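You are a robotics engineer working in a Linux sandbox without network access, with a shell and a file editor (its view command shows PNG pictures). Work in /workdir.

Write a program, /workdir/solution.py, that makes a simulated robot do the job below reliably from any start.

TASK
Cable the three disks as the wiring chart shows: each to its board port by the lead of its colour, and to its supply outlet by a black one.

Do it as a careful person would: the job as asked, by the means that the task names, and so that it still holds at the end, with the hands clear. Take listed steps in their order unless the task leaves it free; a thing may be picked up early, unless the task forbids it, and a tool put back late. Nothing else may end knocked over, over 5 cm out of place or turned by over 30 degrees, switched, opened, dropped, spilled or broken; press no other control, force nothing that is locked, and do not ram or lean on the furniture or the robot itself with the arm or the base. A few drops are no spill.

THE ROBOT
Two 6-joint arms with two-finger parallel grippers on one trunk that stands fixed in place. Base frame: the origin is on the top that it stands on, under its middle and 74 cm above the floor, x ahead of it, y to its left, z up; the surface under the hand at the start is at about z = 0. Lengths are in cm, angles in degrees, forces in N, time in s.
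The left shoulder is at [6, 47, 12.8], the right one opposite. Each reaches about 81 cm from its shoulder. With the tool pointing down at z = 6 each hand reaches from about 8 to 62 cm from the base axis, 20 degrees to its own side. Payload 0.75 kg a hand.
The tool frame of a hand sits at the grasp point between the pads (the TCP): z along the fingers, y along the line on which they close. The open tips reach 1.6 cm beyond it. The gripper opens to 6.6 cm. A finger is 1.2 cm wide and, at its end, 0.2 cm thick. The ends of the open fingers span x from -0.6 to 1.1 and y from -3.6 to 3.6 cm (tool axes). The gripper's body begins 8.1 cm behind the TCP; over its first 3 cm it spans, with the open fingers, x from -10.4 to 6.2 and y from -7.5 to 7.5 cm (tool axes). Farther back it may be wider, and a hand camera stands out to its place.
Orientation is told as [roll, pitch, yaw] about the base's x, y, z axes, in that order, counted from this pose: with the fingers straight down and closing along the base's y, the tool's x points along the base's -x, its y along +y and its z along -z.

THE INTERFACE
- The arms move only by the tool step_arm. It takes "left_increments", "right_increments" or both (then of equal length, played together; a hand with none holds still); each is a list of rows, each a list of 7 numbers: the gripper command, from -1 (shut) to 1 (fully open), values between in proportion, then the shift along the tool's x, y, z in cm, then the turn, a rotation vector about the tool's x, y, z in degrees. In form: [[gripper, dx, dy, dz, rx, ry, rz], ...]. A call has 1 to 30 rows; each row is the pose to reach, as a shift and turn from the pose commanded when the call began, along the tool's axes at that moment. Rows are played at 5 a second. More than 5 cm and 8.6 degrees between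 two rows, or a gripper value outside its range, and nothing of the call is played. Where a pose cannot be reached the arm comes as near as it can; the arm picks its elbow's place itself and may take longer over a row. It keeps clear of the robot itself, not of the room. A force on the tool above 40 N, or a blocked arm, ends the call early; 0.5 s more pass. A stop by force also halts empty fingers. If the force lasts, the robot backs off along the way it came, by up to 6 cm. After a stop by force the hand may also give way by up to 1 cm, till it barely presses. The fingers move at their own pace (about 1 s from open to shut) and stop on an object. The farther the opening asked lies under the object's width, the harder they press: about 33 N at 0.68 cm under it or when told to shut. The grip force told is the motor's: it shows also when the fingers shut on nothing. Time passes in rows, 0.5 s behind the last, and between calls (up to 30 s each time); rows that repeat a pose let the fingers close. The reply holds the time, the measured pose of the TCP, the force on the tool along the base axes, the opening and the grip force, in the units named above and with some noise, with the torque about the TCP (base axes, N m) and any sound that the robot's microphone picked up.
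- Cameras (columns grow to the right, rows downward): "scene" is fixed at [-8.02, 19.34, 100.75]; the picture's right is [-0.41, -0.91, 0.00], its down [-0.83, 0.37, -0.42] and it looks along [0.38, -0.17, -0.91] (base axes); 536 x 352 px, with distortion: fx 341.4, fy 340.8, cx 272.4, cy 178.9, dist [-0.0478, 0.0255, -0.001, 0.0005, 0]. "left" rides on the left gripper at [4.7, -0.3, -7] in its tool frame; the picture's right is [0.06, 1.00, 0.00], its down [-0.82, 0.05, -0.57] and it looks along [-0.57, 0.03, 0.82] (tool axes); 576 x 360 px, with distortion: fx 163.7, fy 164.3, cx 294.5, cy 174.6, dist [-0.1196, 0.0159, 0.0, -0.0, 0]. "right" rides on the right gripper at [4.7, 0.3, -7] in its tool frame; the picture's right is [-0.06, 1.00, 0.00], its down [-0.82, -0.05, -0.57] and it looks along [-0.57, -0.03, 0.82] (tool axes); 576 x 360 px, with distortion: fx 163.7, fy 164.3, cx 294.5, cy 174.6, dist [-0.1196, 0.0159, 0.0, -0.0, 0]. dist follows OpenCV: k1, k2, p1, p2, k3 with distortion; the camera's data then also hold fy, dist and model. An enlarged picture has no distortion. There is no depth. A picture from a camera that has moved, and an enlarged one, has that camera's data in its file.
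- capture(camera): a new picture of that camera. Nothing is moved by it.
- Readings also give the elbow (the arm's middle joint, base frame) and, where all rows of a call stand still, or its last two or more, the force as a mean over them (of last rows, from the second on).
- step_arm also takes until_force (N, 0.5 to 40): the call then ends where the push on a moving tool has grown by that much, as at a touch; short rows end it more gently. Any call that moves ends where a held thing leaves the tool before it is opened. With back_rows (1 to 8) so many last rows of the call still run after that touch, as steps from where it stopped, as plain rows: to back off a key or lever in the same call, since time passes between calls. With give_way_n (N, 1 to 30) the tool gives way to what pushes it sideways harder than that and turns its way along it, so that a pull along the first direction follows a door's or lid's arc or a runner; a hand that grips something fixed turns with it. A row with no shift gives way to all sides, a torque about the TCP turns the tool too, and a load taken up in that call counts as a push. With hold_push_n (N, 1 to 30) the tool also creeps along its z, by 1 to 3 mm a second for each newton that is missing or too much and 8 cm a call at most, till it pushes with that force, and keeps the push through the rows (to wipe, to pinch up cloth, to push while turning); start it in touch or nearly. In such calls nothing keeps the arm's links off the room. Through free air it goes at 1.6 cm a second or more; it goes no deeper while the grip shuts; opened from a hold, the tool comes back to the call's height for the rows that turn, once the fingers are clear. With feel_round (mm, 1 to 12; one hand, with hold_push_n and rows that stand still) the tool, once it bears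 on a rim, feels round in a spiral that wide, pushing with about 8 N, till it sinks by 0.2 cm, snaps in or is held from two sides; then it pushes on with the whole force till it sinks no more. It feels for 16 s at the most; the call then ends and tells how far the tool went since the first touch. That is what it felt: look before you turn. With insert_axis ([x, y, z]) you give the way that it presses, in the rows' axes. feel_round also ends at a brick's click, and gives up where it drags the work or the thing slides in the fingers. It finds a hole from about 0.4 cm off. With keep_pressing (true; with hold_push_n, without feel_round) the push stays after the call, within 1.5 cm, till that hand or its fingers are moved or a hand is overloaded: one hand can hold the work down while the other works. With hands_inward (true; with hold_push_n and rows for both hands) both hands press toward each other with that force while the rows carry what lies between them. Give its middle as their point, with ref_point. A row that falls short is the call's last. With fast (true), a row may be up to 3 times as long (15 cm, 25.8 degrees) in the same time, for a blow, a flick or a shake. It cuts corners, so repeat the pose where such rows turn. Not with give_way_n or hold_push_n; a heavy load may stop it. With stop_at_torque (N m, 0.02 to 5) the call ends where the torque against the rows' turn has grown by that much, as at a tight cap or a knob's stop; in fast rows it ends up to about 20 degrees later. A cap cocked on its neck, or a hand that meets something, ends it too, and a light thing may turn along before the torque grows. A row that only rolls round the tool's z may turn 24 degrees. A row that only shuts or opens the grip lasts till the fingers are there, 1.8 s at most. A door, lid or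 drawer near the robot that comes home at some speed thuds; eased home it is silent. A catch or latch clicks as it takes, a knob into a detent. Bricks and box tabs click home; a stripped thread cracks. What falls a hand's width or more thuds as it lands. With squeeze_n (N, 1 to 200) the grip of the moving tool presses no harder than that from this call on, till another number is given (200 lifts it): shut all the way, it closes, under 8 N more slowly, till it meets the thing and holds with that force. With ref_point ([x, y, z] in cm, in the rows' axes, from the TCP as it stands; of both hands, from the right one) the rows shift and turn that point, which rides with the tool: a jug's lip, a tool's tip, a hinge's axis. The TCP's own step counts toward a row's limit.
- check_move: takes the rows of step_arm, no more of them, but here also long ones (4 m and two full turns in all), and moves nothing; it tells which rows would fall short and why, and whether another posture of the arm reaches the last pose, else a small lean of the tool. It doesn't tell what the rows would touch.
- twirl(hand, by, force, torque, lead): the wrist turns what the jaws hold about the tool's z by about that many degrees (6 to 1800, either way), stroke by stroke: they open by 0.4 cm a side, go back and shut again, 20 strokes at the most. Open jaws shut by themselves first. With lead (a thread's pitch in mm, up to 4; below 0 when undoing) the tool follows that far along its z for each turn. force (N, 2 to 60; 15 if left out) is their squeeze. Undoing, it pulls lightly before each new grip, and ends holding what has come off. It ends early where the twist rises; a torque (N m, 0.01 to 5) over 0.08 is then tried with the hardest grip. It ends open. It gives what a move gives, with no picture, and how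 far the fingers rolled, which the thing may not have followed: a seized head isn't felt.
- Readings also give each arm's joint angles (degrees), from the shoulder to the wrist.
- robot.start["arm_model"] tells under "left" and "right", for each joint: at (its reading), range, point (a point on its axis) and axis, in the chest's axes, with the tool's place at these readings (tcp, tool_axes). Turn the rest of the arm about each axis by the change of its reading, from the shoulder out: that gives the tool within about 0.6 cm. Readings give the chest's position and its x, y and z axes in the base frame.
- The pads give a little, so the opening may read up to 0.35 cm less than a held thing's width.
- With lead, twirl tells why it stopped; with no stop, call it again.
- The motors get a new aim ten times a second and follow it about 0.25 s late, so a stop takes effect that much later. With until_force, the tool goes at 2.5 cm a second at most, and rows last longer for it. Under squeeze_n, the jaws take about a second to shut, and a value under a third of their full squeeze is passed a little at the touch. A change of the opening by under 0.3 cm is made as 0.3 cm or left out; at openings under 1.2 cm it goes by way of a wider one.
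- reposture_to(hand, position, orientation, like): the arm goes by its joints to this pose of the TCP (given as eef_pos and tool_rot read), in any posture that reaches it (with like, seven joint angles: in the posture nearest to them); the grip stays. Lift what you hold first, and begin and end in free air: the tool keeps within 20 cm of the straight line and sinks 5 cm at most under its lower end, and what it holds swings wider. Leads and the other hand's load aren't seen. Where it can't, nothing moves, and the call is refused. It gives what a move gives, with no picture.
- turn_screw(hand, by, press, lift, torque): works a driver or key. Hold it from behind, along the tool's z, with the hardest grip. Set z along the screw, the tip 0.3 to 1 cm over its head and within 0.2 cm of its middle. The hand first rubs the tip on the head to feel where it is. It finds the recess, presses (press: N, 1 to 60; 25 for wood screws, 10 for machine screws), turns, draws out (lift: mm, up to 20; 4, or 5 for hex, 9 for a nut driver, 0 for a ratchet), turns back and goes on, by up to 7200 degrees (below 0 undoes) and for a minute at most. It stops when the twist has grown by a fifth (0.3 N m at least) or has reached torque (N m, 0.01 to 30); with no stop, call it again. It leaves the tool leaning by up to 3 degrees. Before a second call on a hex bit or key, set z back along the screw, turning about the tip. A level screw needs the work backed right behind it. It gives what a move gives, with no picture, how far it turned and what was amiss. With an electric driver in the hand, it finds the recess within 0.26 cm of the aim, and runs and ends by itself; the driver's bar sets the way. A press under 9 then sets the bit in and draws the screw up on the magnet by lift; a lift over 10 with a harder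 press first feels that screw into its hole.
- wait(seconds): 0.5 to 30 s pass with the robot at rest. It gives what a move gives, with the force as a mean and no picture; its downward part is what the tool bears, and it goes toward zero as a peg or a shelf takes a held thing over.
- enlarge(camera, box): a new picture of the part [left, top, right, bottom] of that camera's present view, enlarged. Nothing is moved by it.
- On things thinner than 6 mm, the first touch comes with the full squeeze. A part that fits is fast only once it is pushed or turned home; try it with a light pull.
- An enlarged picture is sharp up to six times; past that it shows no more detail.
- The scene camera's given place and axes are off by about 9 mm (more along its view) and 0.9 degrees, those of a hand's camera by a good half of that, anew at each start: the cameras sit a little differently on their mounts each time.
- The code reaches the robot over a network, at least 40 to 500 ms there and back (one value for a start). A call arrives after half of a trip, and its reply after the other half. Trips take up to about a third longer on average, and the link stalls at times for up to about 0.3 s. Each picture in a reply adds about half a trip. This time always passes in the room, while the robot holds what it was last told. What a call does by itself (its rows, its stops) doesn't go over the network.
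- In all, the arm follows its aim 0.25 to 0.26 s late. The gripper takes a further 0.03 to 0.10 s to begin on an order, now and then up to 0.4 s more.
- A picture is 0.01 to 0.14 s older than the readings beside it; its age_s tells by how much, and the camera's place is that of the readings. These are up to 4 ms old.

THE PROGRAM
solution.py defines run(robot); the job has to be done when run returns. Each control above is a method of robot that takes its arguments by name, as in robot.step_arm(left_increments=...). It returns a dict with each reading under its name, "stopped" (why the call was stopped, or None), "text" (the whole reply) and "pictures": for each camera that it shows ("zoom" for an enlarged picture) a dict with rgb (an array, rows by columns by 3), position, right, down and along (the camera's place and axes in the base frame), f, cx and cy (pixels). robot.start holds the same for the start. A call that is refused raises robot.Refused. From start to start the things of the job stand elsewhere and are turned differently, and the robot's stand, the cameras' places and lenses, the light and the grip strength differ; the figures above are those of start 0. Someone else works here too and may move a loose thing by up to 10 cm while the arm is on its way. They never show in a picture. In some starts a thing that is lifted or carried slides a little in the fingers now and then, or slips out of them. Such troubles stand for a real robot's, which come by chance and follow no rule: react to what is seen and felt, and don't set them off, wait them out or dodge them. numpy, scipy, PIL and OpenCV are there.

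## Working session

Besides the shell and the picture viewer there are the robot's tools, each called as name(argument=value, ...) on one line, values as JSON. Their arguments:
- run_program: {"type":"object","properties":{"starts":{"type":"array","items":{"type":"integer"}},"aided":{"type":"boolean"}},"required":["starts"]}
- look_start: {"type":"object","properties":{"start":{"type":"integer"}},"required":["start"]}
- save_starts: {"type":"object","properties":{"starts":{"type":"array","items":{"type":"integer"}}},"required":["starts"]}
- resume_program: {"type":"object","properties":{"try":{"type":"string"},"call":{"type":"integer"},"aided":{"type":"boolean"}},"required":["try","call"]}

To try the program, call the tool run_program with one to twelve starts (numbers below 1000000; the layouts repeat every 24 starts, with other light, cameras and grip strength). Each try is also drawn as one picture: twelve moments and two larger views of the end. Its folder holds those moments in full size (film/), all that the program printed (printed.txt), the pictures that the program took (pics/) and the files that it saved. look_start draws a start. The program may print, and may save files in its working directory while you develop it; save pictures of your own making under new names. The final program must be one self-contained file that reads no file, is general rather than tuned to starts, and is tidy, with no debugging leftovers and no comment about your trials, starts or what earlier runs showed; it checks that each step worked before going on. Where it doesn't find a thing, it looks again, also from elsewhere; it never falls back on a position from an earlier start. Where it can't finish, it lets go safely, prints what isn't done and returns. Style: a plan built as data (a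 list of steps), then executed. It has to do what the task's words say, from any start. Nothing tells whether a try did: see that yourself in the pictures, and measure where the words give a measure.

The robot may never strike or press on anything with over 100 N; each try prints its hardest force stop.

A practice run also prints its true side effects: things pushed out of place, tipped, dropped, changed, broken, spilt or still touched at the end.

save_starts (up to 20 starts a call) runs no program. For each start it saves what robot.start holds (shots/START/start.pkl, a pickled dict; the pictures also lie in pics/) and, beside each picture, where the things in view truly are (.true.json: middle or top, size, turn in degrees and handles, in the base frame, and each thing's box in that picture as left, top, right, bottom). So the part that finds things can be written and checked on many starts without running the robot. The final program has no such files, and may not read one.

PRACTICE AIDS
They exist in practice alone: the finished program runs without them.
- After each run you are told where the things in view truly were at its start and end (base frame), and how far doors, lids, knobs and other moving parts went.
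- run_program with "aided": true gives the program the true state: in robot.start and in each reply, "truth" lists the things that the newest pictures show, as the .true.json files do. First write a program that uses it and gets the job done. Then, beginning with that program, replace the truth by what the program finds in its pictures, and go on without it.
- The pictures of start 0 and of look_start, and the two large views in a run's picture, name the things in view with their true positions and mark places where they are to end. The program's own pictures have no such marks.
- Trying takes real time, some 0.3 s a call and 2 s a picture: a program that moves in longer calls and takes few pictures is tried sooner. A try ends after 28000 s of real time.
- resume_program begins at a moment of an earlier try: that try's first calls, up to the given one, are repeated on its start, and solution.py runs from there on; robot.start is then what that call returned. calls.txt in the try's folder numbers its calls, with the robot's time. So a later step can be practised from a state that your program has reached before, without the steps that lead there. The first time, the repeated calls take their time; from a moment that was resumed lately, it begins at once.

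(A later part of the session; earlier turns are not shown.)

```bash
cd /workdir && cat src/90_plan.py src/95_job.py src/70_lead.py
```

```text
# ---------------------------------------------------------------- the plan

Step = collections.namedtuple("Step", "action end arm details", defaults=((),))
# Ways to grip a plug on the table: the fingers' slant, and whether the camera is turned toward the cable.
TABLE_GRIPS = ((50, False), (58, False), (68, False), (46, False), (75, False), (90, False), (90, True), (112, True), (130, True))


def room_on_table(room, arm, path, opening):
    """By how much an open hand that goes along path keeps clear of the things on the table."""
    centres, radii = spheres(arm, path, opening)
    return (room.distances(centres, True) - radii).min() if (centres[..., 2] - radii).min() > -0.4 else -1.0


def ways_to_pick(body, lead):
    """The steps that pick up one of the plugs seen, each with its cost. A plug gripped askew turns on the table."""
    room = body.room
    for plug, arm, (slant, turned), skew in itertools.product(body.plugs, body.arms, TABLE_GRIPS, (0, 16, -16)):
        square = gripping(slant * DEG, plug.kind.thickness / 2 - 0.07 - 0.52 * abs(math.cos(slant * DEG)), turned, 2.2)
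        grip = pose(PADS, rot((skew * DEG, 0, 0))) @ pose(-PADS) @ square
        path = approach(arm, plug.place @ grip)
        if path is None or arm.track([raised(plug.place @ grip, 5)], path[-1]) is None:
            continue
        margin = room_on_table(room, arm, path, plug.kind.width + 1.4)
        cost = 5 + abs(slant - 50) / 40 + abs(skew) / 10 - ease(path) - min(margin, 3) / 2 - 3 * min(plug.score, 0.6)
        for end in lead.ends:
            if end.kind is plug.kind and margin > 0.5:
                usable = not turned and slant < 70 and way_in(room, arm, end, inverse(square)) is not None
                yield room.vaguely(cost), Step(pick, end, arm, (plug, grip, "held" if usable else "lifted"))


def ways_to_drag(body, lead):
    """The steps, best first, that draw one of the cables seen into the open."""
    room, found = body.room, []
    for (point, azimuth), arm, turn in itertools.product(body.cables, body.arms, (0, math.pi)):
        hand = pose((*point[:2], TIP), pointing(azimuth + turn, 0))
        path = approach(arm, hand)
        if path is None or room_on_table(room, arm, path, 2.6) < 0.5:
            continue
        for shift in (12 * heading(k * 45 * DEG) for k in range(8)):
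            way, goal = arm.track([raised(hand, 3), raised(shifted(hand, shift), 3)], path[-1]), point + shift
            if way is not None and room_on_table(room, arm, way, 2.6) > 0.5:
                merit = min(room.distances(goal), goal[0] - TABLE_EDGE - 3, 42 - np.linalg.norm(goal - room.tray[:3, 3]), 14)
                found.append(((merit - min(room.distances(point), 8) / 2) / 2, Step(drag, lead.ends[0], arm, (hand, shift))))
    return room.best_first(found)


def plan_lead(body, lead):
    """The cheapest list of steps that gets both ends of a lead from where they are into their sockets.

    A lead whose plugs can't be got at on the table is first drawn elsewhere."""
    paths = {(arm, end): way_in(body.room, arm, end, inverse(GRIP)) for arm in body.arms for end in lead.ends}

    def moves(states):
        """Each step that can come next, with its cost and the new states of the ends that it changes."""
        free = [arm for arm in body.arms if all(arm is not holder for _, holder in states.values())]
        if all(state == "lying" for state, _ in states.values()):
            for cost, step in ways_to_pick(body, lead):
                yield cost, step, {step.end: (step.details[2], step.arm), lead.other(step.end): ("hanging", None)}
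        for end, (state, arm) in states.items():
            other = states[lead.other(end)][0]
            for taker in free:
                if state == "hanging":
                    yield 2, Step(take, end, taker), {end: ("held", taker)}
                if state == "pinched":
                    yield 2, Step(hand_over, end, taker, ("held",)), {end: ("held", taker)}
                if state == "held" or (state == "lifted" and end.arm is arm and abs(end.slant) < 95 * DEG):
                    yield 3, Step(hand_over, end, taker, ("pinched",)), {end: ("pinched", taker)}
                if state == "seated" and other == "loose" and paths[taker, end] is not None:
                    yield (2 - 3 * ease(paths[taker, end]), Step(unplug, end, taker),
                           {end: ("held", taker), lead.other(end): ("hanging", None)})
            if arm and other in ("held", "lifted", "pinched"):
                yield 3, Step(let_go, end, arm), {end: ("hanging", None)}
            if arm and other == "seated":
                yield 12, Step(let_go, end, arm), {end: ("loose", None)}
            if state == "held" and other in ("held", "pinched", "seated") and paths[arm, end] is not None:
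                cost = 1 - 3 * ease(paths[arm, end]) + 6 * (other != "seated" and end is lead.ends[1])
                yield cost, Step(plug_in, end, arm), {end: ("seated", None)}

    open_plans, visited = [(0.0, {end: (end.state, end.arm) for end in lead.ends}, [])], []
    while open_plans:
        open_plans.sort(key=lambda plan: -plan[0])
        total, states, steps = open_plans.pop()
        if all(state == "seated" for state, _ in states.values()):
            return steps
        if states not in visited:
            visited.append(states)
            open_plans += [(total + cost + 0.7 * lead.failures[step[:3]], {**states, **changes}, steps + [step])
                           for cost, step, changes in moves(states)]
    steps = ways_to_drag(body, lead)[:1] if lead.lying else []
    if not steps:
        raise Trouble("there is no way to fit it")
    return steps


# ---------------------------------------------------------------- the job

TRIES, PATIENCE = 9, 3000  # tries at one lead in a round; seconds after which nothing is tried again
# Disks and kinds of lead, in the order in which standing cables are least in the hands' way.
ORDER = ((2, "data"), (3, "data"), (3, "power"), (2, "power"), (1, "power"), (1, "data"))


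def free_hand(body, arm):
    """Open a hand that has nothing to hold, and take it out of the way."""
    if arm.opening < OPEN:
        attempt(withdraw, body, arm, max(arm.opening, arm.width + 1.0))
    attempt(rest, body, arm)


def take_stock(body, lead):
    """Find out what the hands still hold after a trouble. A plug that is felt but not seen is given up the third time."""
    body.wait(1)
    for end in lead.ends:
        if end.arm and not attempt(check_hold, body, end):
            lead.failures[end] += 1
            if lead.failures[end] > 2 or not attempt(check_grip, end.arm, end.kind, end.state):
                lead.failures[end] = 0
                end.become("hanging")
        elif end.state == "held" and not well_held(end):
            end.state = "lifted"
    lead.settle()
    for arm in body.arms:
        if all(end.arm is not arm for end in lead.ends):
            free_hand(body, arm)


def put_down(body, lead):
    """Lay down whatever the hands hold of a lead; one that hangs free is laid out along the table."""
    for end in lead.ends:
        arm = end.arm
        if arm and lead.other(end).state != "hanging":
            attempt(let_go, body, lead, end, arm)
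        elif arm and attempt(body.travel, *({arm: angles} for angles in dangling(body, end))):
            hand = arm.hand_at(arm.aim)
            sides = sorted(np.arange(-24, 25, 6), key=lambda y: abs(abs(y - hand[1, 3]) - 20))
            attempt(carry, body, arm, ([pose((hand[0, 3], y, z), hand[:3, :3])] for z in (6, 10, 15) for y in sides))
        if end.arm:
            end.become("hanging")
            free_hand(body, arm)
    lead.settle()


def fit_lead(body, key):
    """Get both ends of a lead into their sockets, planning anew after each trouble.

    Where one step fails again and again, the lead is laid down and begun afresh."""
    room, lead = body.room, body.leads[key]
    room.lead, room.wiring = lead, [box for other in body.leads.values() if other.fitted for box in other.arch()]
    for room.doubt in range(TRIES):
        if lead.fitted or (body.time > PATIENCE and lead.failures):
            break
        step = Step(scan_table, None, None)
        try:
            if lead.lying:
                scan_table(body, lead.colour, (0, 0, 35, -35)[room.doubt % 4])
            for step in plan_lead(body, lead):
                note(step.action.__name__.upper(), step.arm.side, step.end.name, len(LOG), clock()); TAG[0] = step.action.__name__
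                step.action(body, lead, step.end, step.arm, *step.details)
                snapshot(body)
        except Trouble as trouble:
            print(f"{lead.name}: {trouble}")
            snapshot(body, True)
            lead.failures[step[:3]] += 1
            take_stock(body, lead)
            if lead.failures[step[:3]] % 3 == 0 and all(end.state != "seated" for end in lead.ends):
                put_down(body, lead)
    put_down(body, lead)
    room.lead, room.doubt = None, 0


def inspect(body):
    """Look at each plug that was put in, to see that it is still home. One that isn't counts as loose again.

    For each plug that was heard to pop out unasked, one that looks doubtful does so too."""
    room, ends, doubts = body.room, body.seated(), collections.defaultdict(list)
    if body.heard == body.inspected:
        return
    TAG[0] = "inspect"
    for arm in body.arms:
        rest(body, body.other(arm))
        own = sorted((end for end in ends if (end.socket[1, 3] > 0) == (arm is body.left)), key=lambda end: tuple(end.socket[:2, 3]))
        for turn, end in itertools.product((15, 40, -10, 60), own):
            if min(doubts[end], default=1) > 0.15 and watch(
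                    body, arm, middle_of(end.place), yaw_of(room.tray) + arm.chain.sign * turn * DEG, 52 * DEG, 22):
                doubts[end].append(standing_out(body, arm, end, room.tray @ end.socket))
                note("INSPECT", end.name, len(LOG), doubts[end][-1])
    popped = len(ends) - body.heard["snap"] + body.heard["pop"]
    for rank, end in enumerate(sorted(ends, key=lambda end: -min(doubts[end], default=0))):
        if min(doubts[end], default=0) > (0.15 if rank < popped else 0.58):
            print(f"The plug has come out of {end.name}.")
            end.become("loose")
    for lead in body.leads.values():
        lead.settle()
    body.heard["pop"] = body.heard["snap"] - len(body.seated())
    body.inspected = body.heard.copy()


def survey(body):
    """Find the tray, correct the arms' models and read the chart."""
    rest(body, *body.arms)
    locate_tray(body)
    for arm in (body.right, body.left):
        learn_arm(body, arm)
    body.leads = leads_for(body.room, study_chart(body))


def clear_hands(body):
    for arm in body.arms:
        free_hand(body, arm)


ROUND = [*((fit_lead, key) for key in ORDER), (inspect,)]  # later rounds do only what is left to do
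JOB = [(survey,), *ROUND, *ROUND, *ROUND, (clear_hands,)]


def run(robot):
    body = Body(robot)
    for action, *arguments in JOB:
        if not any(attempt(action, body, *arguments) for _ in range(3)) and not body.leads:
            print("No lead is fitted.")
            return
    for lead in body.leads.values():
        if not lead.fitted:
            print(f"Not done: {lead.name}.")
# ---------------------------------------------------------------- leads

CABLE = 28.0  # from the back of one plug to the back of the other
STUB = 3.0  # how far a cable runs on straight from a plug or from the fingers
SPAN = CABLE - 2 * STUB - 1  # the most that may lie between those straight parts


def seat(x, y, top):
    """The pose in the tray's frame of a plug that is home in the socket with its mouth here."""
    return pose((x, y, top - NOSE), pointing(0, 0))


def curve(a, from_a, b, from_b):
    """Points along a cable that leaves a and b in these directions, for rows of each."""
    t = np.linspace(0, 1, 15)[:, None, None]
    straight = (1 - t) ** 2 * (1 + 2 * t) * a + t ** 2 * (3 - 2 * t) * b
    bulge, size = 3 * t * (1 - t) * ((1 - t) * from_a + t * from_b), np.array([14.0])
    for _ in range(4):
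        length = np.linalg.norm(np.diff(straight + size[:, None] * bulge, axis=0), axis=2).sum(0)
        size = np.clip(size + 0.9 * (CABLE - length), 0, 20)
    return (straight + size[:, None] * bulge).transpose(1, 0, 2)


def passing(arm, angles, cable):
    """The gap between an arm and a cable, for rows of joint angles and of points along the cable."""
    centres, radii = spheres(arm, angles)
    return (np.linalg.norm(centres[:, None] - cable[:, :, None], axis=3) - radii).min((1, 2))


class End:
    """One end of a lead.

    Its state is lying, hanging, seated, held (so that it can be put in), pinched (from its nose's side),
    lifted (held in any other way) or loose (free while the other end is seated). place is the
    plug's pose: in the hand of the arm that has it, if there is one."""

    def __init__(self, name, colour, kind, socket):
        self.name, self.colour, self.kind, self.socket = name, colour, kind, socket
        self.become("lying")

    def become(self, state, arm=None, place=None):
        self.state, self.arm, self.place = state, arm, place
        if arm is not None:
            arm.load = apply(place, (0, 0, -1))

    @property
    def plug(self):
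        return self.place if self.arm is None else self.arm.hand @ self.place

    @property
    def slant(self):
        """The angle from the fingers' direction to the nose's, toward the camera's side."""
        return math.atan2(self.place[0, 2], self.place[2, 2])

    def anchor(self, paths, stub=STUB):
        """The point from which the cable runs free, at each row of paths."""
        point = apply(self.place, (0, 0, -LENGTH - stub))
        if self.arm is None:
            return point[None]
        _, _, tcp, R = self.arm.chain.links(np.atleast_2d(paths.get(self.arm, self.arm.aim)))
        return tcp + R @ apply(self.arm.bend, point)

    def unwound(self, paths, target, cone=52):
        """How far the cable, led to target, is from winding round the fingers at each row of paths,
        and from the cone of so many degrees that the hand takes up behind them."""
        _, _, tcp, R = self.arm.chain.links(np.atleast_2d(paths.get(self.arm, self.arm.aim)))
        away = ((target - tcp)[:, None] @ R)[:, 0] * (np.sign(self.slant), 1, 1)
        away /= np.linalg.norm(away, axis=1, keepdims=True) + 1e-6
        winding = rot_y(np.linspace(abs(self.slant) + 12 * DEG, 162 * DEG, 6))[:, :, 2]
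        return np.minimum(np.arccos((away @ winding.T).max(1)) / DEG - 32, np.arccos(-away[:, 2]) / DEG - cone) / 5


class Lead:
    """A lead, with its end for the disk first."""

    def __init__(self, room, *ends):
        self.room, self.ends, self.colour = room, ends, ends[0].colour
        self.name = f"the {self.colour} lead from {ends[0].name} to {ends[1].name}"
        self.failures = collections.Counter()

    def other(self, end):
        return self.ends[end is self.ends[0]]

    @property
    def fitted(self):
        return all(end.state == "seated" for end in self.ends)

    @property
    def lying(self):
        return all(end.state == "lying" for end in self.ends)

    def settle(self):
        """Give each end that is neither held nor seated the state that follows from the other end's."""
        for end in self.ends:
            other = self.other(end)
            if not (end.arm or end.state == "seated"):
                end.become("hanging" if other.arm else "loose" if other.state == "seated" else "lying")

    def cable(self, paths):
        """Points along the cable at each row of paths, while both ends are held or seated."""
        (a, b), (a1, b1) = ([end.anchor(paths, stub) for end in self.ends] for stub in (0, 1))
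        return curve(a, a1 - a, b, b1 - b)

    def arch(self):
        """Boxes in the tray's frame in which the cable stands when both ends are seated."""
        points = apply(inverse(self.room.tray), self.cable({})[0, 3:-3:2])
        return [(x - 2.2, x + 2.2, y - 2.2, y + 2.2, 0, max(z + 2, 20)) for x, y, z in points]

    def slack(self, paths):
        """How far the lead is, at each row of paths, from being taut, caught or wound round a hand."""
        margins = [np.full(len(next(iter(paths.values()))), 9.0)]
        fixed = [end for end in self.ends if end.arm or end.state == "seated"]
        if len(fixed) == 2:
            a, b, cable = *(end.anchor(paths) for end in fixed), self.cable(paths)
            if any(end.arm in paths for end in fixed):
                span = np.linalg.norm(b - a, axis=1)
                margins += [SPAN - span, span - 7] + [end.unwound(paths, target, 60) for end, target in zip(fixed, (b, a)) if end.arm]
        elif fixed and fixed[0].arm:
            a = fixed[0].anchor(paths)
            b = a - UP * (CABLE + LENGTH - STUB)
            cable = np.linspace(a, b, 12, axis=1)
            if fixed[0].arm in paths:
                margins += [self.room.distances(np.maximum(b, (-99, -99, 5)), True) - 4, b[:, 2] - 3,
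                            fixed[0].unwound(paths, b)]
        else:
            return margins[0]
        margins += [passing(arm, paths[arm], cable) - 3 for arm in set(paths) - {end.arm for end in fixed}]
        return np.min(np.broadcast_arrays(*margins), axis=0)


def leads_for(room, wiring):
    """The leads, by disk and kind, for wiring, which tells each disk's colour, board port and supply outlet."""
    leads = {}
    for disk, (colour, port, outlet) in wiring.items():
        y = DISK_Y[disk - 1]
        leads[disk, "data"] = Lead(room, End(f"the data socket of disk {disk}", colour, DATA, seat(DISK_X, y + 1.8, 11.99)),
                                   End(f"board port {port}", colour, DATA, seat(0, PORT_Y[port - 1], 2.65)))
        leads[disk, "power"] = Lead(room, End(f"the power socket of disk {disk}", "black", WIDE, seat(DISK_X, y - 1.4, 11.99)),
                                    End(f"supply outlet {outlet}", "black", THICK, seat(-2.05, OUTLET_Y[outlet - 1], 7.96)))
    return leads
```

```bash
cd /workdir && cat src/60_body.py src/65_survey.py src/55_room.py
```

```text
# ---------------------------------------------------------------- moving and looking

def cube(centre, half):
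    return np.asarray(centre, float) + np.array(list(itertools.product((-1, 1), repeat=3))) * half


def rows_at(marks, rows):
    """Rows of numbers taken at marks that may lie between them."""
    return np.column_stack([np.interp(marks, np.arange(len(rows)), column) for column in np.transpose(rows)])


def durations(paths, speed):
    """How many rows each step of paths, a dict of rows of joint angles, takes at this many cm a row."""
    needs = []
    for arm, rows in paths.items():
        _, _, tcp, R = arm.chain.links(rows)
        needs += [np.linalg.norm(np.diff(tcp, axis=0), axis=1) / speed,
                  np.linalg.norm(np.diff(R, axis=0), axis=(1, 2)) / math.sqrt(2) / (5.8 * DEG),
                  np.abs(np.diff(rows, axis=0)).max(1) / (9 * DEG)]
    return np.max(needs, axis=0) + 1e-6


def timed(paths, speed):
    """Rows along paths, a dict of corners in joint angles, that start and end gently."""
    count = len(next(iter(paths.values())))
    at = np.linspace(0, count - 1, max(60, 3 * count))
    total = np.r_[0, np.cumsum(durations({arm: rows_at(at, corners) for arm, corners in paths.items()}, speed))]
    t = np.linspace(0, 1, math.ceil(total[-1] * 1.4) + 1)[1:]
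    marks = np.interp((t - 0.4 * np.sin(2 * math.pi * t) / (2 * math.pi)) * total[-1], total, at)
    return {arm: rows_at(marks, corners) for arm, corners in paths.items()}


class Body:
    """Both arms, with the moves and looks that the job is made of."""

    def __init__(self, robot):
        self.robot = robot
        self.left, self.right = self.arms = [Arm(side, robot.start) for side in ("left", "right")]
        self.room, self.sightings, self.plugs, self.cables, self.leads = Room(self.arms), [], [], [], {}
        self.time, self.heard = 0.0, collections.Counter()
        self.inspected = self.heard.copy()  # what had been heard when the plugs were last looked over

    def other(self, arm):
        return self.right if arm is self.left else self.left

    def seated(self):
        return [end for lead in self.leads.values() for end in lead.ends if end.state == "seated"]

    def call(self, control, **arguments):
        """Use one of the robot's controls, and take in the readings of its reply."""
        try:
            reply = getattr(self.robot, control)(**arguments)
        except self.robot.Refused as refusal:
            raise Trouble(f"{control} was refused: {refusal}") from refusal
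        self.heard.update(re.findall("snap|pop|thud", " ".join(re.findall("^heard:.*", reply["text"], re.M))))
        if "left_eef_pos" in reply:
            self.time = reply["t"]
            for arm in self.arms:
                arm.read(reply)
        return reply

    def verify(self, reply):
        """Raise Trouble if the robot has stopped or an arm isn't where it was told to be."""
        astray = [arm for arm in self.arms if gap(arm.reading, arm.chain.tool(arm.told))[0] > 5.5
                  or np.abs(arm.joints - arm.told).max() > 18 * DEG]
        if reply["stopped"] or astray:
            note("ASTRAY", [(arm.side[0], (arm.told / DEG).round(), ((arm.joints - arm.told) / DEG).round()) for arm in self.arms])
            for arm in self.arms:
                arm.take_command(arm.reading, arm.joints)
                arm.in_step = False
            raise Trouble(reply["stopped"] or f"the {astray[0].side} arm hasn't followed")

    def get_in_step(self, arm):
        """If need be, command an arm's present aim outright, so that later rows count from a known pose."""
        if arm.in_step and np.abs(arm.joints - arm.told).max() < 4 * DEG:
            return
        note("RESYNC", arm.side, arm.in_step, (arm.told / DEG).round(), ((arm.joints - arm.told) / DEG).round())
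        tool = arm.chain.tool(arm.told)
        turn = Rotation.from_matrix(tool[:3, :3] @ pointing(0, 0)).as_euler("xyz", degrees=True)
        reply = self.call("reposture_to", hand=arm.side, position=tool[:3, 3].tolist(), orientation=turn.tolist(),
                          like=np.insert(arm.told / DEG, 2, 0).tolist())
        arm.take_command(tool, arm.told)
        arm.in_step = True
        self.verify(reply)

    def play(self, paths, hold=0, strain=None):
        """Play paths, a dict of rows of true joint angles, and hold the last row.

        strain tells how the joints are to press. Steps too long for a row are divided."""
        pressing = np.zeros(6) if strain is None else strain
        paths = {arm: np.vstack([np.r_[arm.aim, arm.strain]] + [np.r_[row, pressing] for row in [*rows] + [rows[-1]] * hold])
                 for arm, rows in paths.items()}
        needs = durations({arm: rows[:, :6] + rows[:, 6:] for arm, rows in paths.items()}, 3.3)
        marks = np.concatenate([np.linspace(k + 1, k, math.ceil(need - 0.02) or 1, endpoint=False)[::-1] for k, need in enumerate(needs)])
        for part in np.array_split(marks, math.ceil(len(marks) / 30)):
            parts = {arm: arm.rows(*np.split(rows_at(part, rows), 2, axis=1)) for arm, rows in paths.items()}
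            reply = self.call("step_arm", **{f"{arm.side}_increments": rows for arm, (rows, _) in parts.items()})
            for arm, (_, state) in parts.items():
                arm.told, arm.lead, arm.strain, arm.command = state
            self.verify(reply)

    def travel(self, *choices):
        """Take arms round whatever is in the way to the first of these goals that they can get to.

        A goal is a dict of joint angles."""
        for goals in choices:
            if all(arm.in_step and np.allclose(arm.aim, angles) for arm, angles in goals.items()):
                return goals
            corners = self.room.way(goals)
            if corners is not None:
                for arm in goals:
                    attempt(self.get_in_step, arm)
                self.play(timed(corners, 2.5 if any(arm.opening == 0 for arm in goals) else 3.2), hold=1)
                for arm in goals:
                    attempt(self.get_in_step, arm)
                return goals
        raise Trouble("there is no free way for the arm")

    def glide(self, arm, *hands, speed=2.5):
        """Move the hand on straight lines through these poses."""
        path = arm.track(hands, slack=0.3)
        if path is None:
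            raise Trouble(f"the {arm.side} arm can't reach")
        self.play(timed({arm: path}, speed), hold=1)

    def nudge(self, arm, goal, speed=1.2):
        """Move the hand by what it lacks to this pose."""
        self.glide(arm, goal @ inverse(arm.hand) @ arm.hand_at(arm.aim), speed=speed)

    def grip(self, arm, opening):
        arm.opening = float(np.clip(opening, 0, OPEN))
        row = [arm.opening / OPEN * 2 - 1] + [0.0] * 6
        self.verify(self.call("step_arm", **{f"{arm.side}_increments": [row] * 3}))

    def wait(self, seconds):
        self.call("wait", seconds=seconds)

    def look(self, arm, points=None, box=None):
        """An enlarged picture of these points, with the fingers and the other arm marked as covering."""
        data = self.call("enlarge", camera=arm.side, box=box or arm.frame(points))["pictures"]["zoom"]
        arm.reading = camera_pose(data) @ inverse(arm.given_mount)
        picture = Picture(data, arm.hand @ arm.mount)
        arm.cover_fingers(picture)
        other = self.other(arm)
        centres, radii = spheres(other, (other.joints + other.offsets)[None])
        for local, radius in zip(apply(inverse(picture.camera), centres[0]), radii):
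            if local[2] > max(radius + 1, 0.3 * np.linalg.norm(local)):
                size = (radius + 0.4) * picture.f * np.linalg.norm(local) / local[2] ** 2
                cv2.circle(picture.covered, picture.pixels(local).round().astype(int).tolist(), round(size), 1, -1)
        return picture

    def free_posture(self, arm, hands, margin):
        """The joint angles for the first of these poses that is in reach and in free space."""
        for hand in hands:
            for angles in arm.postures(hand):
                if self.room.margins({arm: angles[None]}).min() > margin:
                    return angles
        return None


# ---------------------------------------------------------------- getting to know the place

FINGER_BOX = [186, 66, 402, 201]
REST = np.array([12, -22, 105, 0, 88, 12]) * DEG


def rest(body, *arms):
    body.travel({arm: REST + arm.offsets for arm in arms})


def outward(arm):
    """The azimuth from the middle of the table to the arm's own side."""
    return -arm.chain.sign * 90 * DEG


def watch(body, arm, target, azimuth, pitch, distance):
    """Bring the camera to about this view of a target. Tells whether there is such a view."""
    hands = (arm.watching(target, azimuth + turn * DEG, pitch + tilt * DEG, distance * stretch)
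             for stretch in (1, 1.2, 0.85, 1.45) for tilt in (0, -12, 12, -25, 25)
             for turn in (0, -20, 20, -45, 45, -75, 75))
    angles = body.free_posture(arm, hands, 1.0)
    if angles is not None:
        body.travel({arm: angles})
    return angles is not None


def sight_tray(body, arm, picture):
    """Find the tray in a picture and use that to correct the arm's model. Tells whether it did."""
    room, share = body.room, 0.0
    if any(sighting[0] is arm for sighting in body.sightings):
        tray, share = refit_tray(picture, room.tray, 1.0, 2 * DEG)
    if share < 0.55:
        tray, share = find_tray(picture, picture.on_level(picture.size / 2, 4)[:2])
    if share < 0.55:
        return False
    body.sightings.append((arm, arm.reading, arm.joints, inverse(picture.camera) @ tray))
    room.tray = calibrate(body.arms, body.sightings, tray if room.tray is None else room.tray)
    return True


def tray_points(tray):
    return apply(tray, cube((0, 0, 6), (12, 17, 6)))


def locate_tray(body):
    """Look for the tray from above, in one place after another."""
    for arm, x, y in ((body.right, 28, -8), (body.left, 28, 4), (body.right, 28, -24), (body.left, 28, 18),
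                      (body.right, 16, -14), (body.left, 16, 8), (body.right, 40, -14)):
        if watch(body, arm, (x, y, 0), 0, 0, 40):
            if sight_tray(body, arm, body.look(arm, cube((x, y, 0), (13, 34, 0)))):
                return
            rest(body, arm)
    raise Trouble("the tray is nowhere to be seen")


def follow_tray(body, arm):
    """Look at the tray and, if it has been moved, take up its new place. Returns by how much it has."""
    room = body.room
    picture = body.look(arm, tray_points(room.tray))
    seen, share = refit_tray(picture, room.tray, 1.0, 2 * DEG)
    picture.e.update(tray=seen, given=room.tray)
    if share < 0.5:
        seen, share = max((seen, share), find_tray(picture, room.tray[:2, 3]), key=lambda fit: fit[1])
    move = pose((*apply(seen, (0, 0, 6))[:2], room.tray[2, 3]), rot_z(yaw_of(seen))) @ inverse(room.tray)
    corners = tray_points(room.tray)
    shift = np.linalg.norm(apply(move, corners) - corners, axis=1).max()
    note("tray", share, shift)
    if share < 0.5 or shift < 0.8:
        return 0.0
    room.tray = move @ room.tray
    for end in body.seated():
        end.place = move @ end.place
    return shift


def learn_arm(body, arm):
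    """Look at the tray and at the fingers in several postures, and correct the arm's model by that."""
    side, fingers, seen = -arm.chain.sign, [], 0
    rest(body, body.other(arm))
    for target, azimuth, pitch, distance in (
            ((-3, 0, 3), -20 * side, 12, 32), ((-2, 2 * side, 4), -55 * side, 28, 28), ((0, 1 * side, 4), 90 * side, -32, 32),
            ((1, 4 * side, 5), -8 * side, 42, 25), ((-2, 0, 4), 50 * side, -10, 30)):
        tray = body.room.tray
        if watch(body, arm, apply(tray, target), yaw_of(tray) + azimuth * DEG, pitch * DEG, distance):
            seen += sight_tray(body, arm, body.look(arm, tray_points(tray)))
            fingers.append(body.look(arm, box=FINGER_BOX))
    if seen < 2:
        raise Trouble(f"the {arm.side} camera doesn't find the tray")
    arm.find_mount(fingers)
    body.room.tray = calibrate(body.arms, body.sightings, body.room.tray)


def study_chart(body):
    """Find the chart behind the tray and return the wiring that it shows."""
    room = body.room
    for arm, y, azimuth, pitch, distance in ((body.right, -5, 5, 48, 40), (body.left, 0, -10, 48, 40),
                                             (body.right, -12, 0, 60, 34), (body.left, 6, -20, 60, 34),
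                                             (body.right, 4, 20, 36, 34), (body.left, -8, -30, 36, 34)):
        rest(body, body.other(arm))
        card = (room.tray @ pose((21, y, 0)) if room.chart is None else room.chart) @ CARD
        if watch(body, arm, apply(card, (0, -14, 0)), yaw_of(room.tray) + azimuth * DEG, pitch * DEG, distance):
            picture = body.look(arm, apply(card, cube((0, -14, 0), (30 if room.chart is None else 21, 13, 0))))
            chart = find_chart(picture, yaw_of(room.tray))
            if chart is not None:
                room.chart, wiring = chart, read_chart(picture, chart)
                if wiring:
                    return wiring
    raise Trouble("the wiring chart can't be read")


def scan(body, arm, colour, centre, turn):
    """Look at a part of the table and note the plugs and cables that lie there."""
    if not watch(body, arm, centre, outward(arm) + turn * DEG, -12 * DEG, 36):
        return
    picture = body.look(arm, cube(centre, (16, 13, 0)))

    def free(point):
        sight = np.linspace(point, picture.camera[:3, 3], 30)
        return point[0] > TABLE_EDGE and body.room.distances(sight, True).min() > 0

    body.cables += cables_on_table(picture, colour, centre, (40, 34), free)
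    for plug in plugs_on_table(picture, [colour], centre, (40, 34), free):
        same = [old for old in body.plugs if np.linalg.norm(middle_of(old.place) - middle_of(plug.place)) < 1.5]
        if plug.score > max([0.42] + [old.score for old in same]):
            body.plugs = [old for old in body.plugs if not any(old is other for other in same)] + [plug]


def scan_table(body, colour, turn):
    """Look round the tray till both plugs of a lead of this colour are found; after a trouble, on that whole side."""
    body.plugs, body.cables = [], []
    for arm in body.arms if colour != "black" else body.arms[::-1]:
        rest(body, body.other(arm))
        for x, y in ((-2, 28), (-18, 14), (22, 25)):
            scan(body, arm, colour, apply(body.room.tray, (x, -arm.chain.sign * y, 0)) * (1, 1, 0), turn)
            if len(body.plugs) > 1 and {plug.kind for plug in body.plugs} == set(kinds_of(colour)) and not body.room.doubt:
                return
        if len(body.plugs) > 1:
            return


# ---------------------------------------------------------------- free space

# Boxes that the arms keep out of: in the tray's frame, and in the base frame while that is unknown.
ON_TRAY = [PLATE[:5] + (BOARD[5],), HEAT_SINK, SUPPLY, (8.1, 9.7, -14.3, 14.3, 0, 12.0)]
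BEHIND_TRAY = [(14.5, 60, -35, 28, 0, 14), (19, 60, -35, 28, 0, 24), (24, 60, -35, 28, 0, 36)]
UNKNOWN = [(12, 80, -45, 25, 0, 13), (45, 80, -45, 25, 0, 24), (50, 80, -45, 25, 0, 36)]
POLE = (np.zeros(3), np.array([-25.0, 0, 60]), 4.5)
TABLE_EDGE = -5.0


def hand_spheres(opening):
    """Spheres (x, y, z, radius) in the tool's axes that together stand for the hand."""
    y = opening / 2
    half = [(x, y + out, z, r) for width, out, z, r in (
        (0.4, 0.1, 1.4, 0.2), (0.9, 0.4, -0.2, 0.4), (1.4, 0.8, -2.2, 0.7), (2.0, 1.3, -4.8, 1.0))
        for x in (-width, width)]
    half += [(x, y, z, 0.8) for y in (1.4, 4.2, 6.9) for x, z in ((-1.6, -7.9), (1.6, -7.9), (-2.4, -9.3), (2.4, -9.3))]
    half += [(-10.9, 1.1, -11.0, 1.1), (-7.8, 1.1, -12.2, 1.4), (-10.4, 1.1, -13.4, 1.3), (0, 1, -13, 4), (0, 1, -18, 4)]
    return np.array(half + [(x, -y, z, r) for x, y, z, r in half] + [(5.1, 0, -8.1, 1.1)])


def spheres(arm, angles, opening=None):
    """The centres of the spheres that stand for an arm, for rows of joint angles, and their radii.

    The hand is taken as it is, or as empty if an opening is given."""
    elbow, wrist, tcp, R = arm.chain.links(angles)
    hand = hand_spheres(opening) if opening else np.vstack([hand_spheres(max(arm.width, arm.opening)), (*arm.load, 0.3)])
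    t = np.linspace(0.2, 1, 5)[:, None]
    centres = [tcp[:, None] + apply(arm.bend, hand[:, :3]) @ R.transpose(0, 2, 1),
               elbow[:, None] + t * (wrist - elbow)[:, None],
               arm.chain.shoulder + t * (elbow - arm.chain.shoulder)[:, None]]
    return np.concatenate(centres, 1), np.r_[hand[:, 3], [4.2] * 10]


def box_distances(boxes, points):
    boxes = np.asarray(boxes, float)
    beyond = np.maximum(boxes[:, 0::2] - points[..., None, :], points[..., None, :] - boxes[:, 1::2])
    return (np.linalg.norm(np.maximum(beyond, 0), axis=-1) + np.minimum(beyond.max(-1), 0)).min(-1)


class Room:
    """Tells how far the arms are from the furniture and from each other, and finds ways for them."""

    def __init__(self, arms):
        self.arms, self.tray, self.chart, self.wiring, self.lead = arms, None, None, [], None
        self.feet, self.posts = ([(x - r, x + r, y - r, y + r, 0, top) for r, top in sizes for x, y, _ in (
            arm.chain.shoulder for arm in arms)] for sizes in ([(9, 2)], [(6, 17), (3, 90)]))
        self.random, self.doubt = np.random.default_rng(0), 0

    def vaguely(self, value):
        """A cost or merit, blurred after troubles so that other choices get their turn."""
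        return self.random.normal(value, 0.3 * min(self.doubt, 3))

    def best_first(self, options):
        """What follows the merit in each option, by falling merit."""
        return [option[1] for option in sorted(options, key=lambda option: self.vaguely(-option[0]))]

    def distances(self, points, wiring=False):
        """From points to the nearest thing that stands on the table."""
        foot, top, radius = POLE
        along = np.clip((points - foot) @ unit(top - foot), 0, None)
        pole = np.linalg.norm(points - foot - along[..., None] * unit(top - foot), axis=-1) - radius
        things = [(np.eye(4), self.feet + UNKNOWN * (self.tray is None))]
        if self.tray is not None:
            things.append((self.tray, ON_TRAY + self.wiring * wiring + BEHIND_TRAY * (self.chart is None)))
        if self.chart is not None:
            things += [(self.chart, [STAND]), (self.chart @ CARD, [SHEET])]
        return np.min([pole] + [box_distances(boxes, apply(inverse(place), points)) for place, boxes in things], axis=0)

    def backdrop(self, eye, point):
        """By how much the line of sight misses dark things beyond a point."""
        ray = unit(point - eye)
        line = point + np.linspace(0.1, 1, 10)[:, None] * ray * point[2] / max(-ray[2], point[2] / 60)
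        feet = np.array([arm.chain.shoulder for arm in self.arms]) * (1, 1, 0.5)
        return min(self.distances(line).min(), np.linalg.norm(line[:, None] - feet, axis=2).min() - 12,
                   line[-1, 0] - TABLE_EDGE + line[-1, 2])

    def clearance(self, paths, wiring=False, opening=None):
        """The least gap to the table and the things on it at each row of paths, a dict of rows of
        joint angles for the arms that move."""
        gaps = []
        for arm, rows in paths.items():
            centres, radii = spheres(arm, np.atleast_2d(rows), opening)
            gaps += [(np.minimum(self.distances(centres, wiring), centres[..., 2]) - radii).min(1),
                     (box_distances(self.posts, centres[:, :-10]) - radii[:-10]).min(1)]
        return np.min(gaps, axis=0)

    def apart(self, paths):
        """The least gap between the arms at each row of paths."""
        (a, ra), (b, rb) = (spheres(arm, np.atleast_2d(paths.get(arm, arm.aim))) for arm in self.arms)
        square = (a * a).sum(2)[:, :, None] + (b * b).sum(2)[:, None] - 2 * a @ b.transpose(0, 2, 1)
        return (np.sqrt(np.maximum(square, 0)) - ra[:, None] - rb).min((1, 2))

    def margins(self, paths):
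        """By how much the arms are clear of things, each other and the wiring, and the lead in hand is at ease."""
        clear = self.clearance(paths) - 2.5
        return np.array([clear, self.apart(paths) - 2.5, self.clearance(paths, True) if self.wiring else clear,
                         self.lead.slack(paths) if self.lead else clear])

    def way(self, goals):
        """Corners of a free way to goals, a dict of joint angles; None if there is none.

        Random trees grow from both ends till they meet. Near its ends a way needs no more room than
        there is. A wrist may be straight only in passing."""
        arms, weights = list(goals), np.tile([45, 45, 35, 14, 20, 10], len(goals))
        start, end, low, high = (np.concatenate(rows) * weights for rows in zip(*(
            (arm.aim, goals[arm], JOINT_LOW + JOINT_MARGIN + arm.offsets, JOINT_HIGH - JOINT_MARGIN + arm.offsets)
            for arm in arms)))

        def split(rows):
            return dict(zip(arms, np.split(np.array(rows) / weights, len(arms), axis=1)))

        def free_part(a, b):
            """The rows on the line from a to b up to the first that isn't free, and whether that is all of them."""
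            rows = np.linspace(a, b, int(np.linalg.norm(b - a) / 1.5) + 2)
            away = np.linalg.norm(rows[:, None] - [start, end], axis=2)
            free = (self.margins(split(rows)) > np.minimum((ends[:, None] + 0.08 * away).min(2), 0) - 0.3).all(0)
            for arm, angles in split(rows).items():
                turns = np.abs(angles[-1] - angles[0])
                free &= (np.abs(angles[:, 4] - arm.offsets[4]) > STRAIGHT_WRIST) | (turns[4] >= 0.5 * turns.max())
            return (rows, True) if free.all() else (rows[:free.argmin()], False)

        def grow(tree, target, reach):
            """Extend the branch that ends nearest to target. Returns it, and whether it has got there."""
            branch = tree[np.linalg.norm([branch[-1] for branch in tree] - target, axis=1).argmin()]
            rows, whole = free_part(branch[-1], branch[-1] + (target - branch[-1]) * min(
                1, reach / (np.linalg.norm(target - branch[-1]) + 1e-9)))
            if whole or len(rows) > 2:
                branch = branch + [rows[-1 if whole else -2]]
                tree.append(branch)
            return branch, whole

        def shortened(corners):
            for _ in range(60 * (len(corners) > 2)):
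                at = np.sort(self.random.uniform(-0.3, len(corners) - 0.7, 2).clip(0, len(corners) - 1))
                a, b = rows_at(at, corners)
                if math.ceil(at[1]) - math.floor(at[0]) > 1 and free_part(a, b)[1]:
                    corners = corners[:math.ceil(at[0])] + [a, b] + corners[math.floor(at[1]) + 1:]
            return split(corners)

        ends, trees = self.margins(split([start, end])), ([[start]], [[end]])
        if free_part(start, end)[1]:
            return split([start, end])
        for turn in range(1200):
            target = start + (end - start) * self.random.uniform() + self.random.normal(0, min(5 + turn / 12, 30), len(start))
            branch, _ = grow(trees[turn % 2], np.clip(target, low, high), 20)
            other, met = grow(trees[1 - turn % 2], branch[-1], math.inf)
            if met:
                return shortened((branch + other[-2::-1])[::-1 if turn % 2 else 1])
        return None
```

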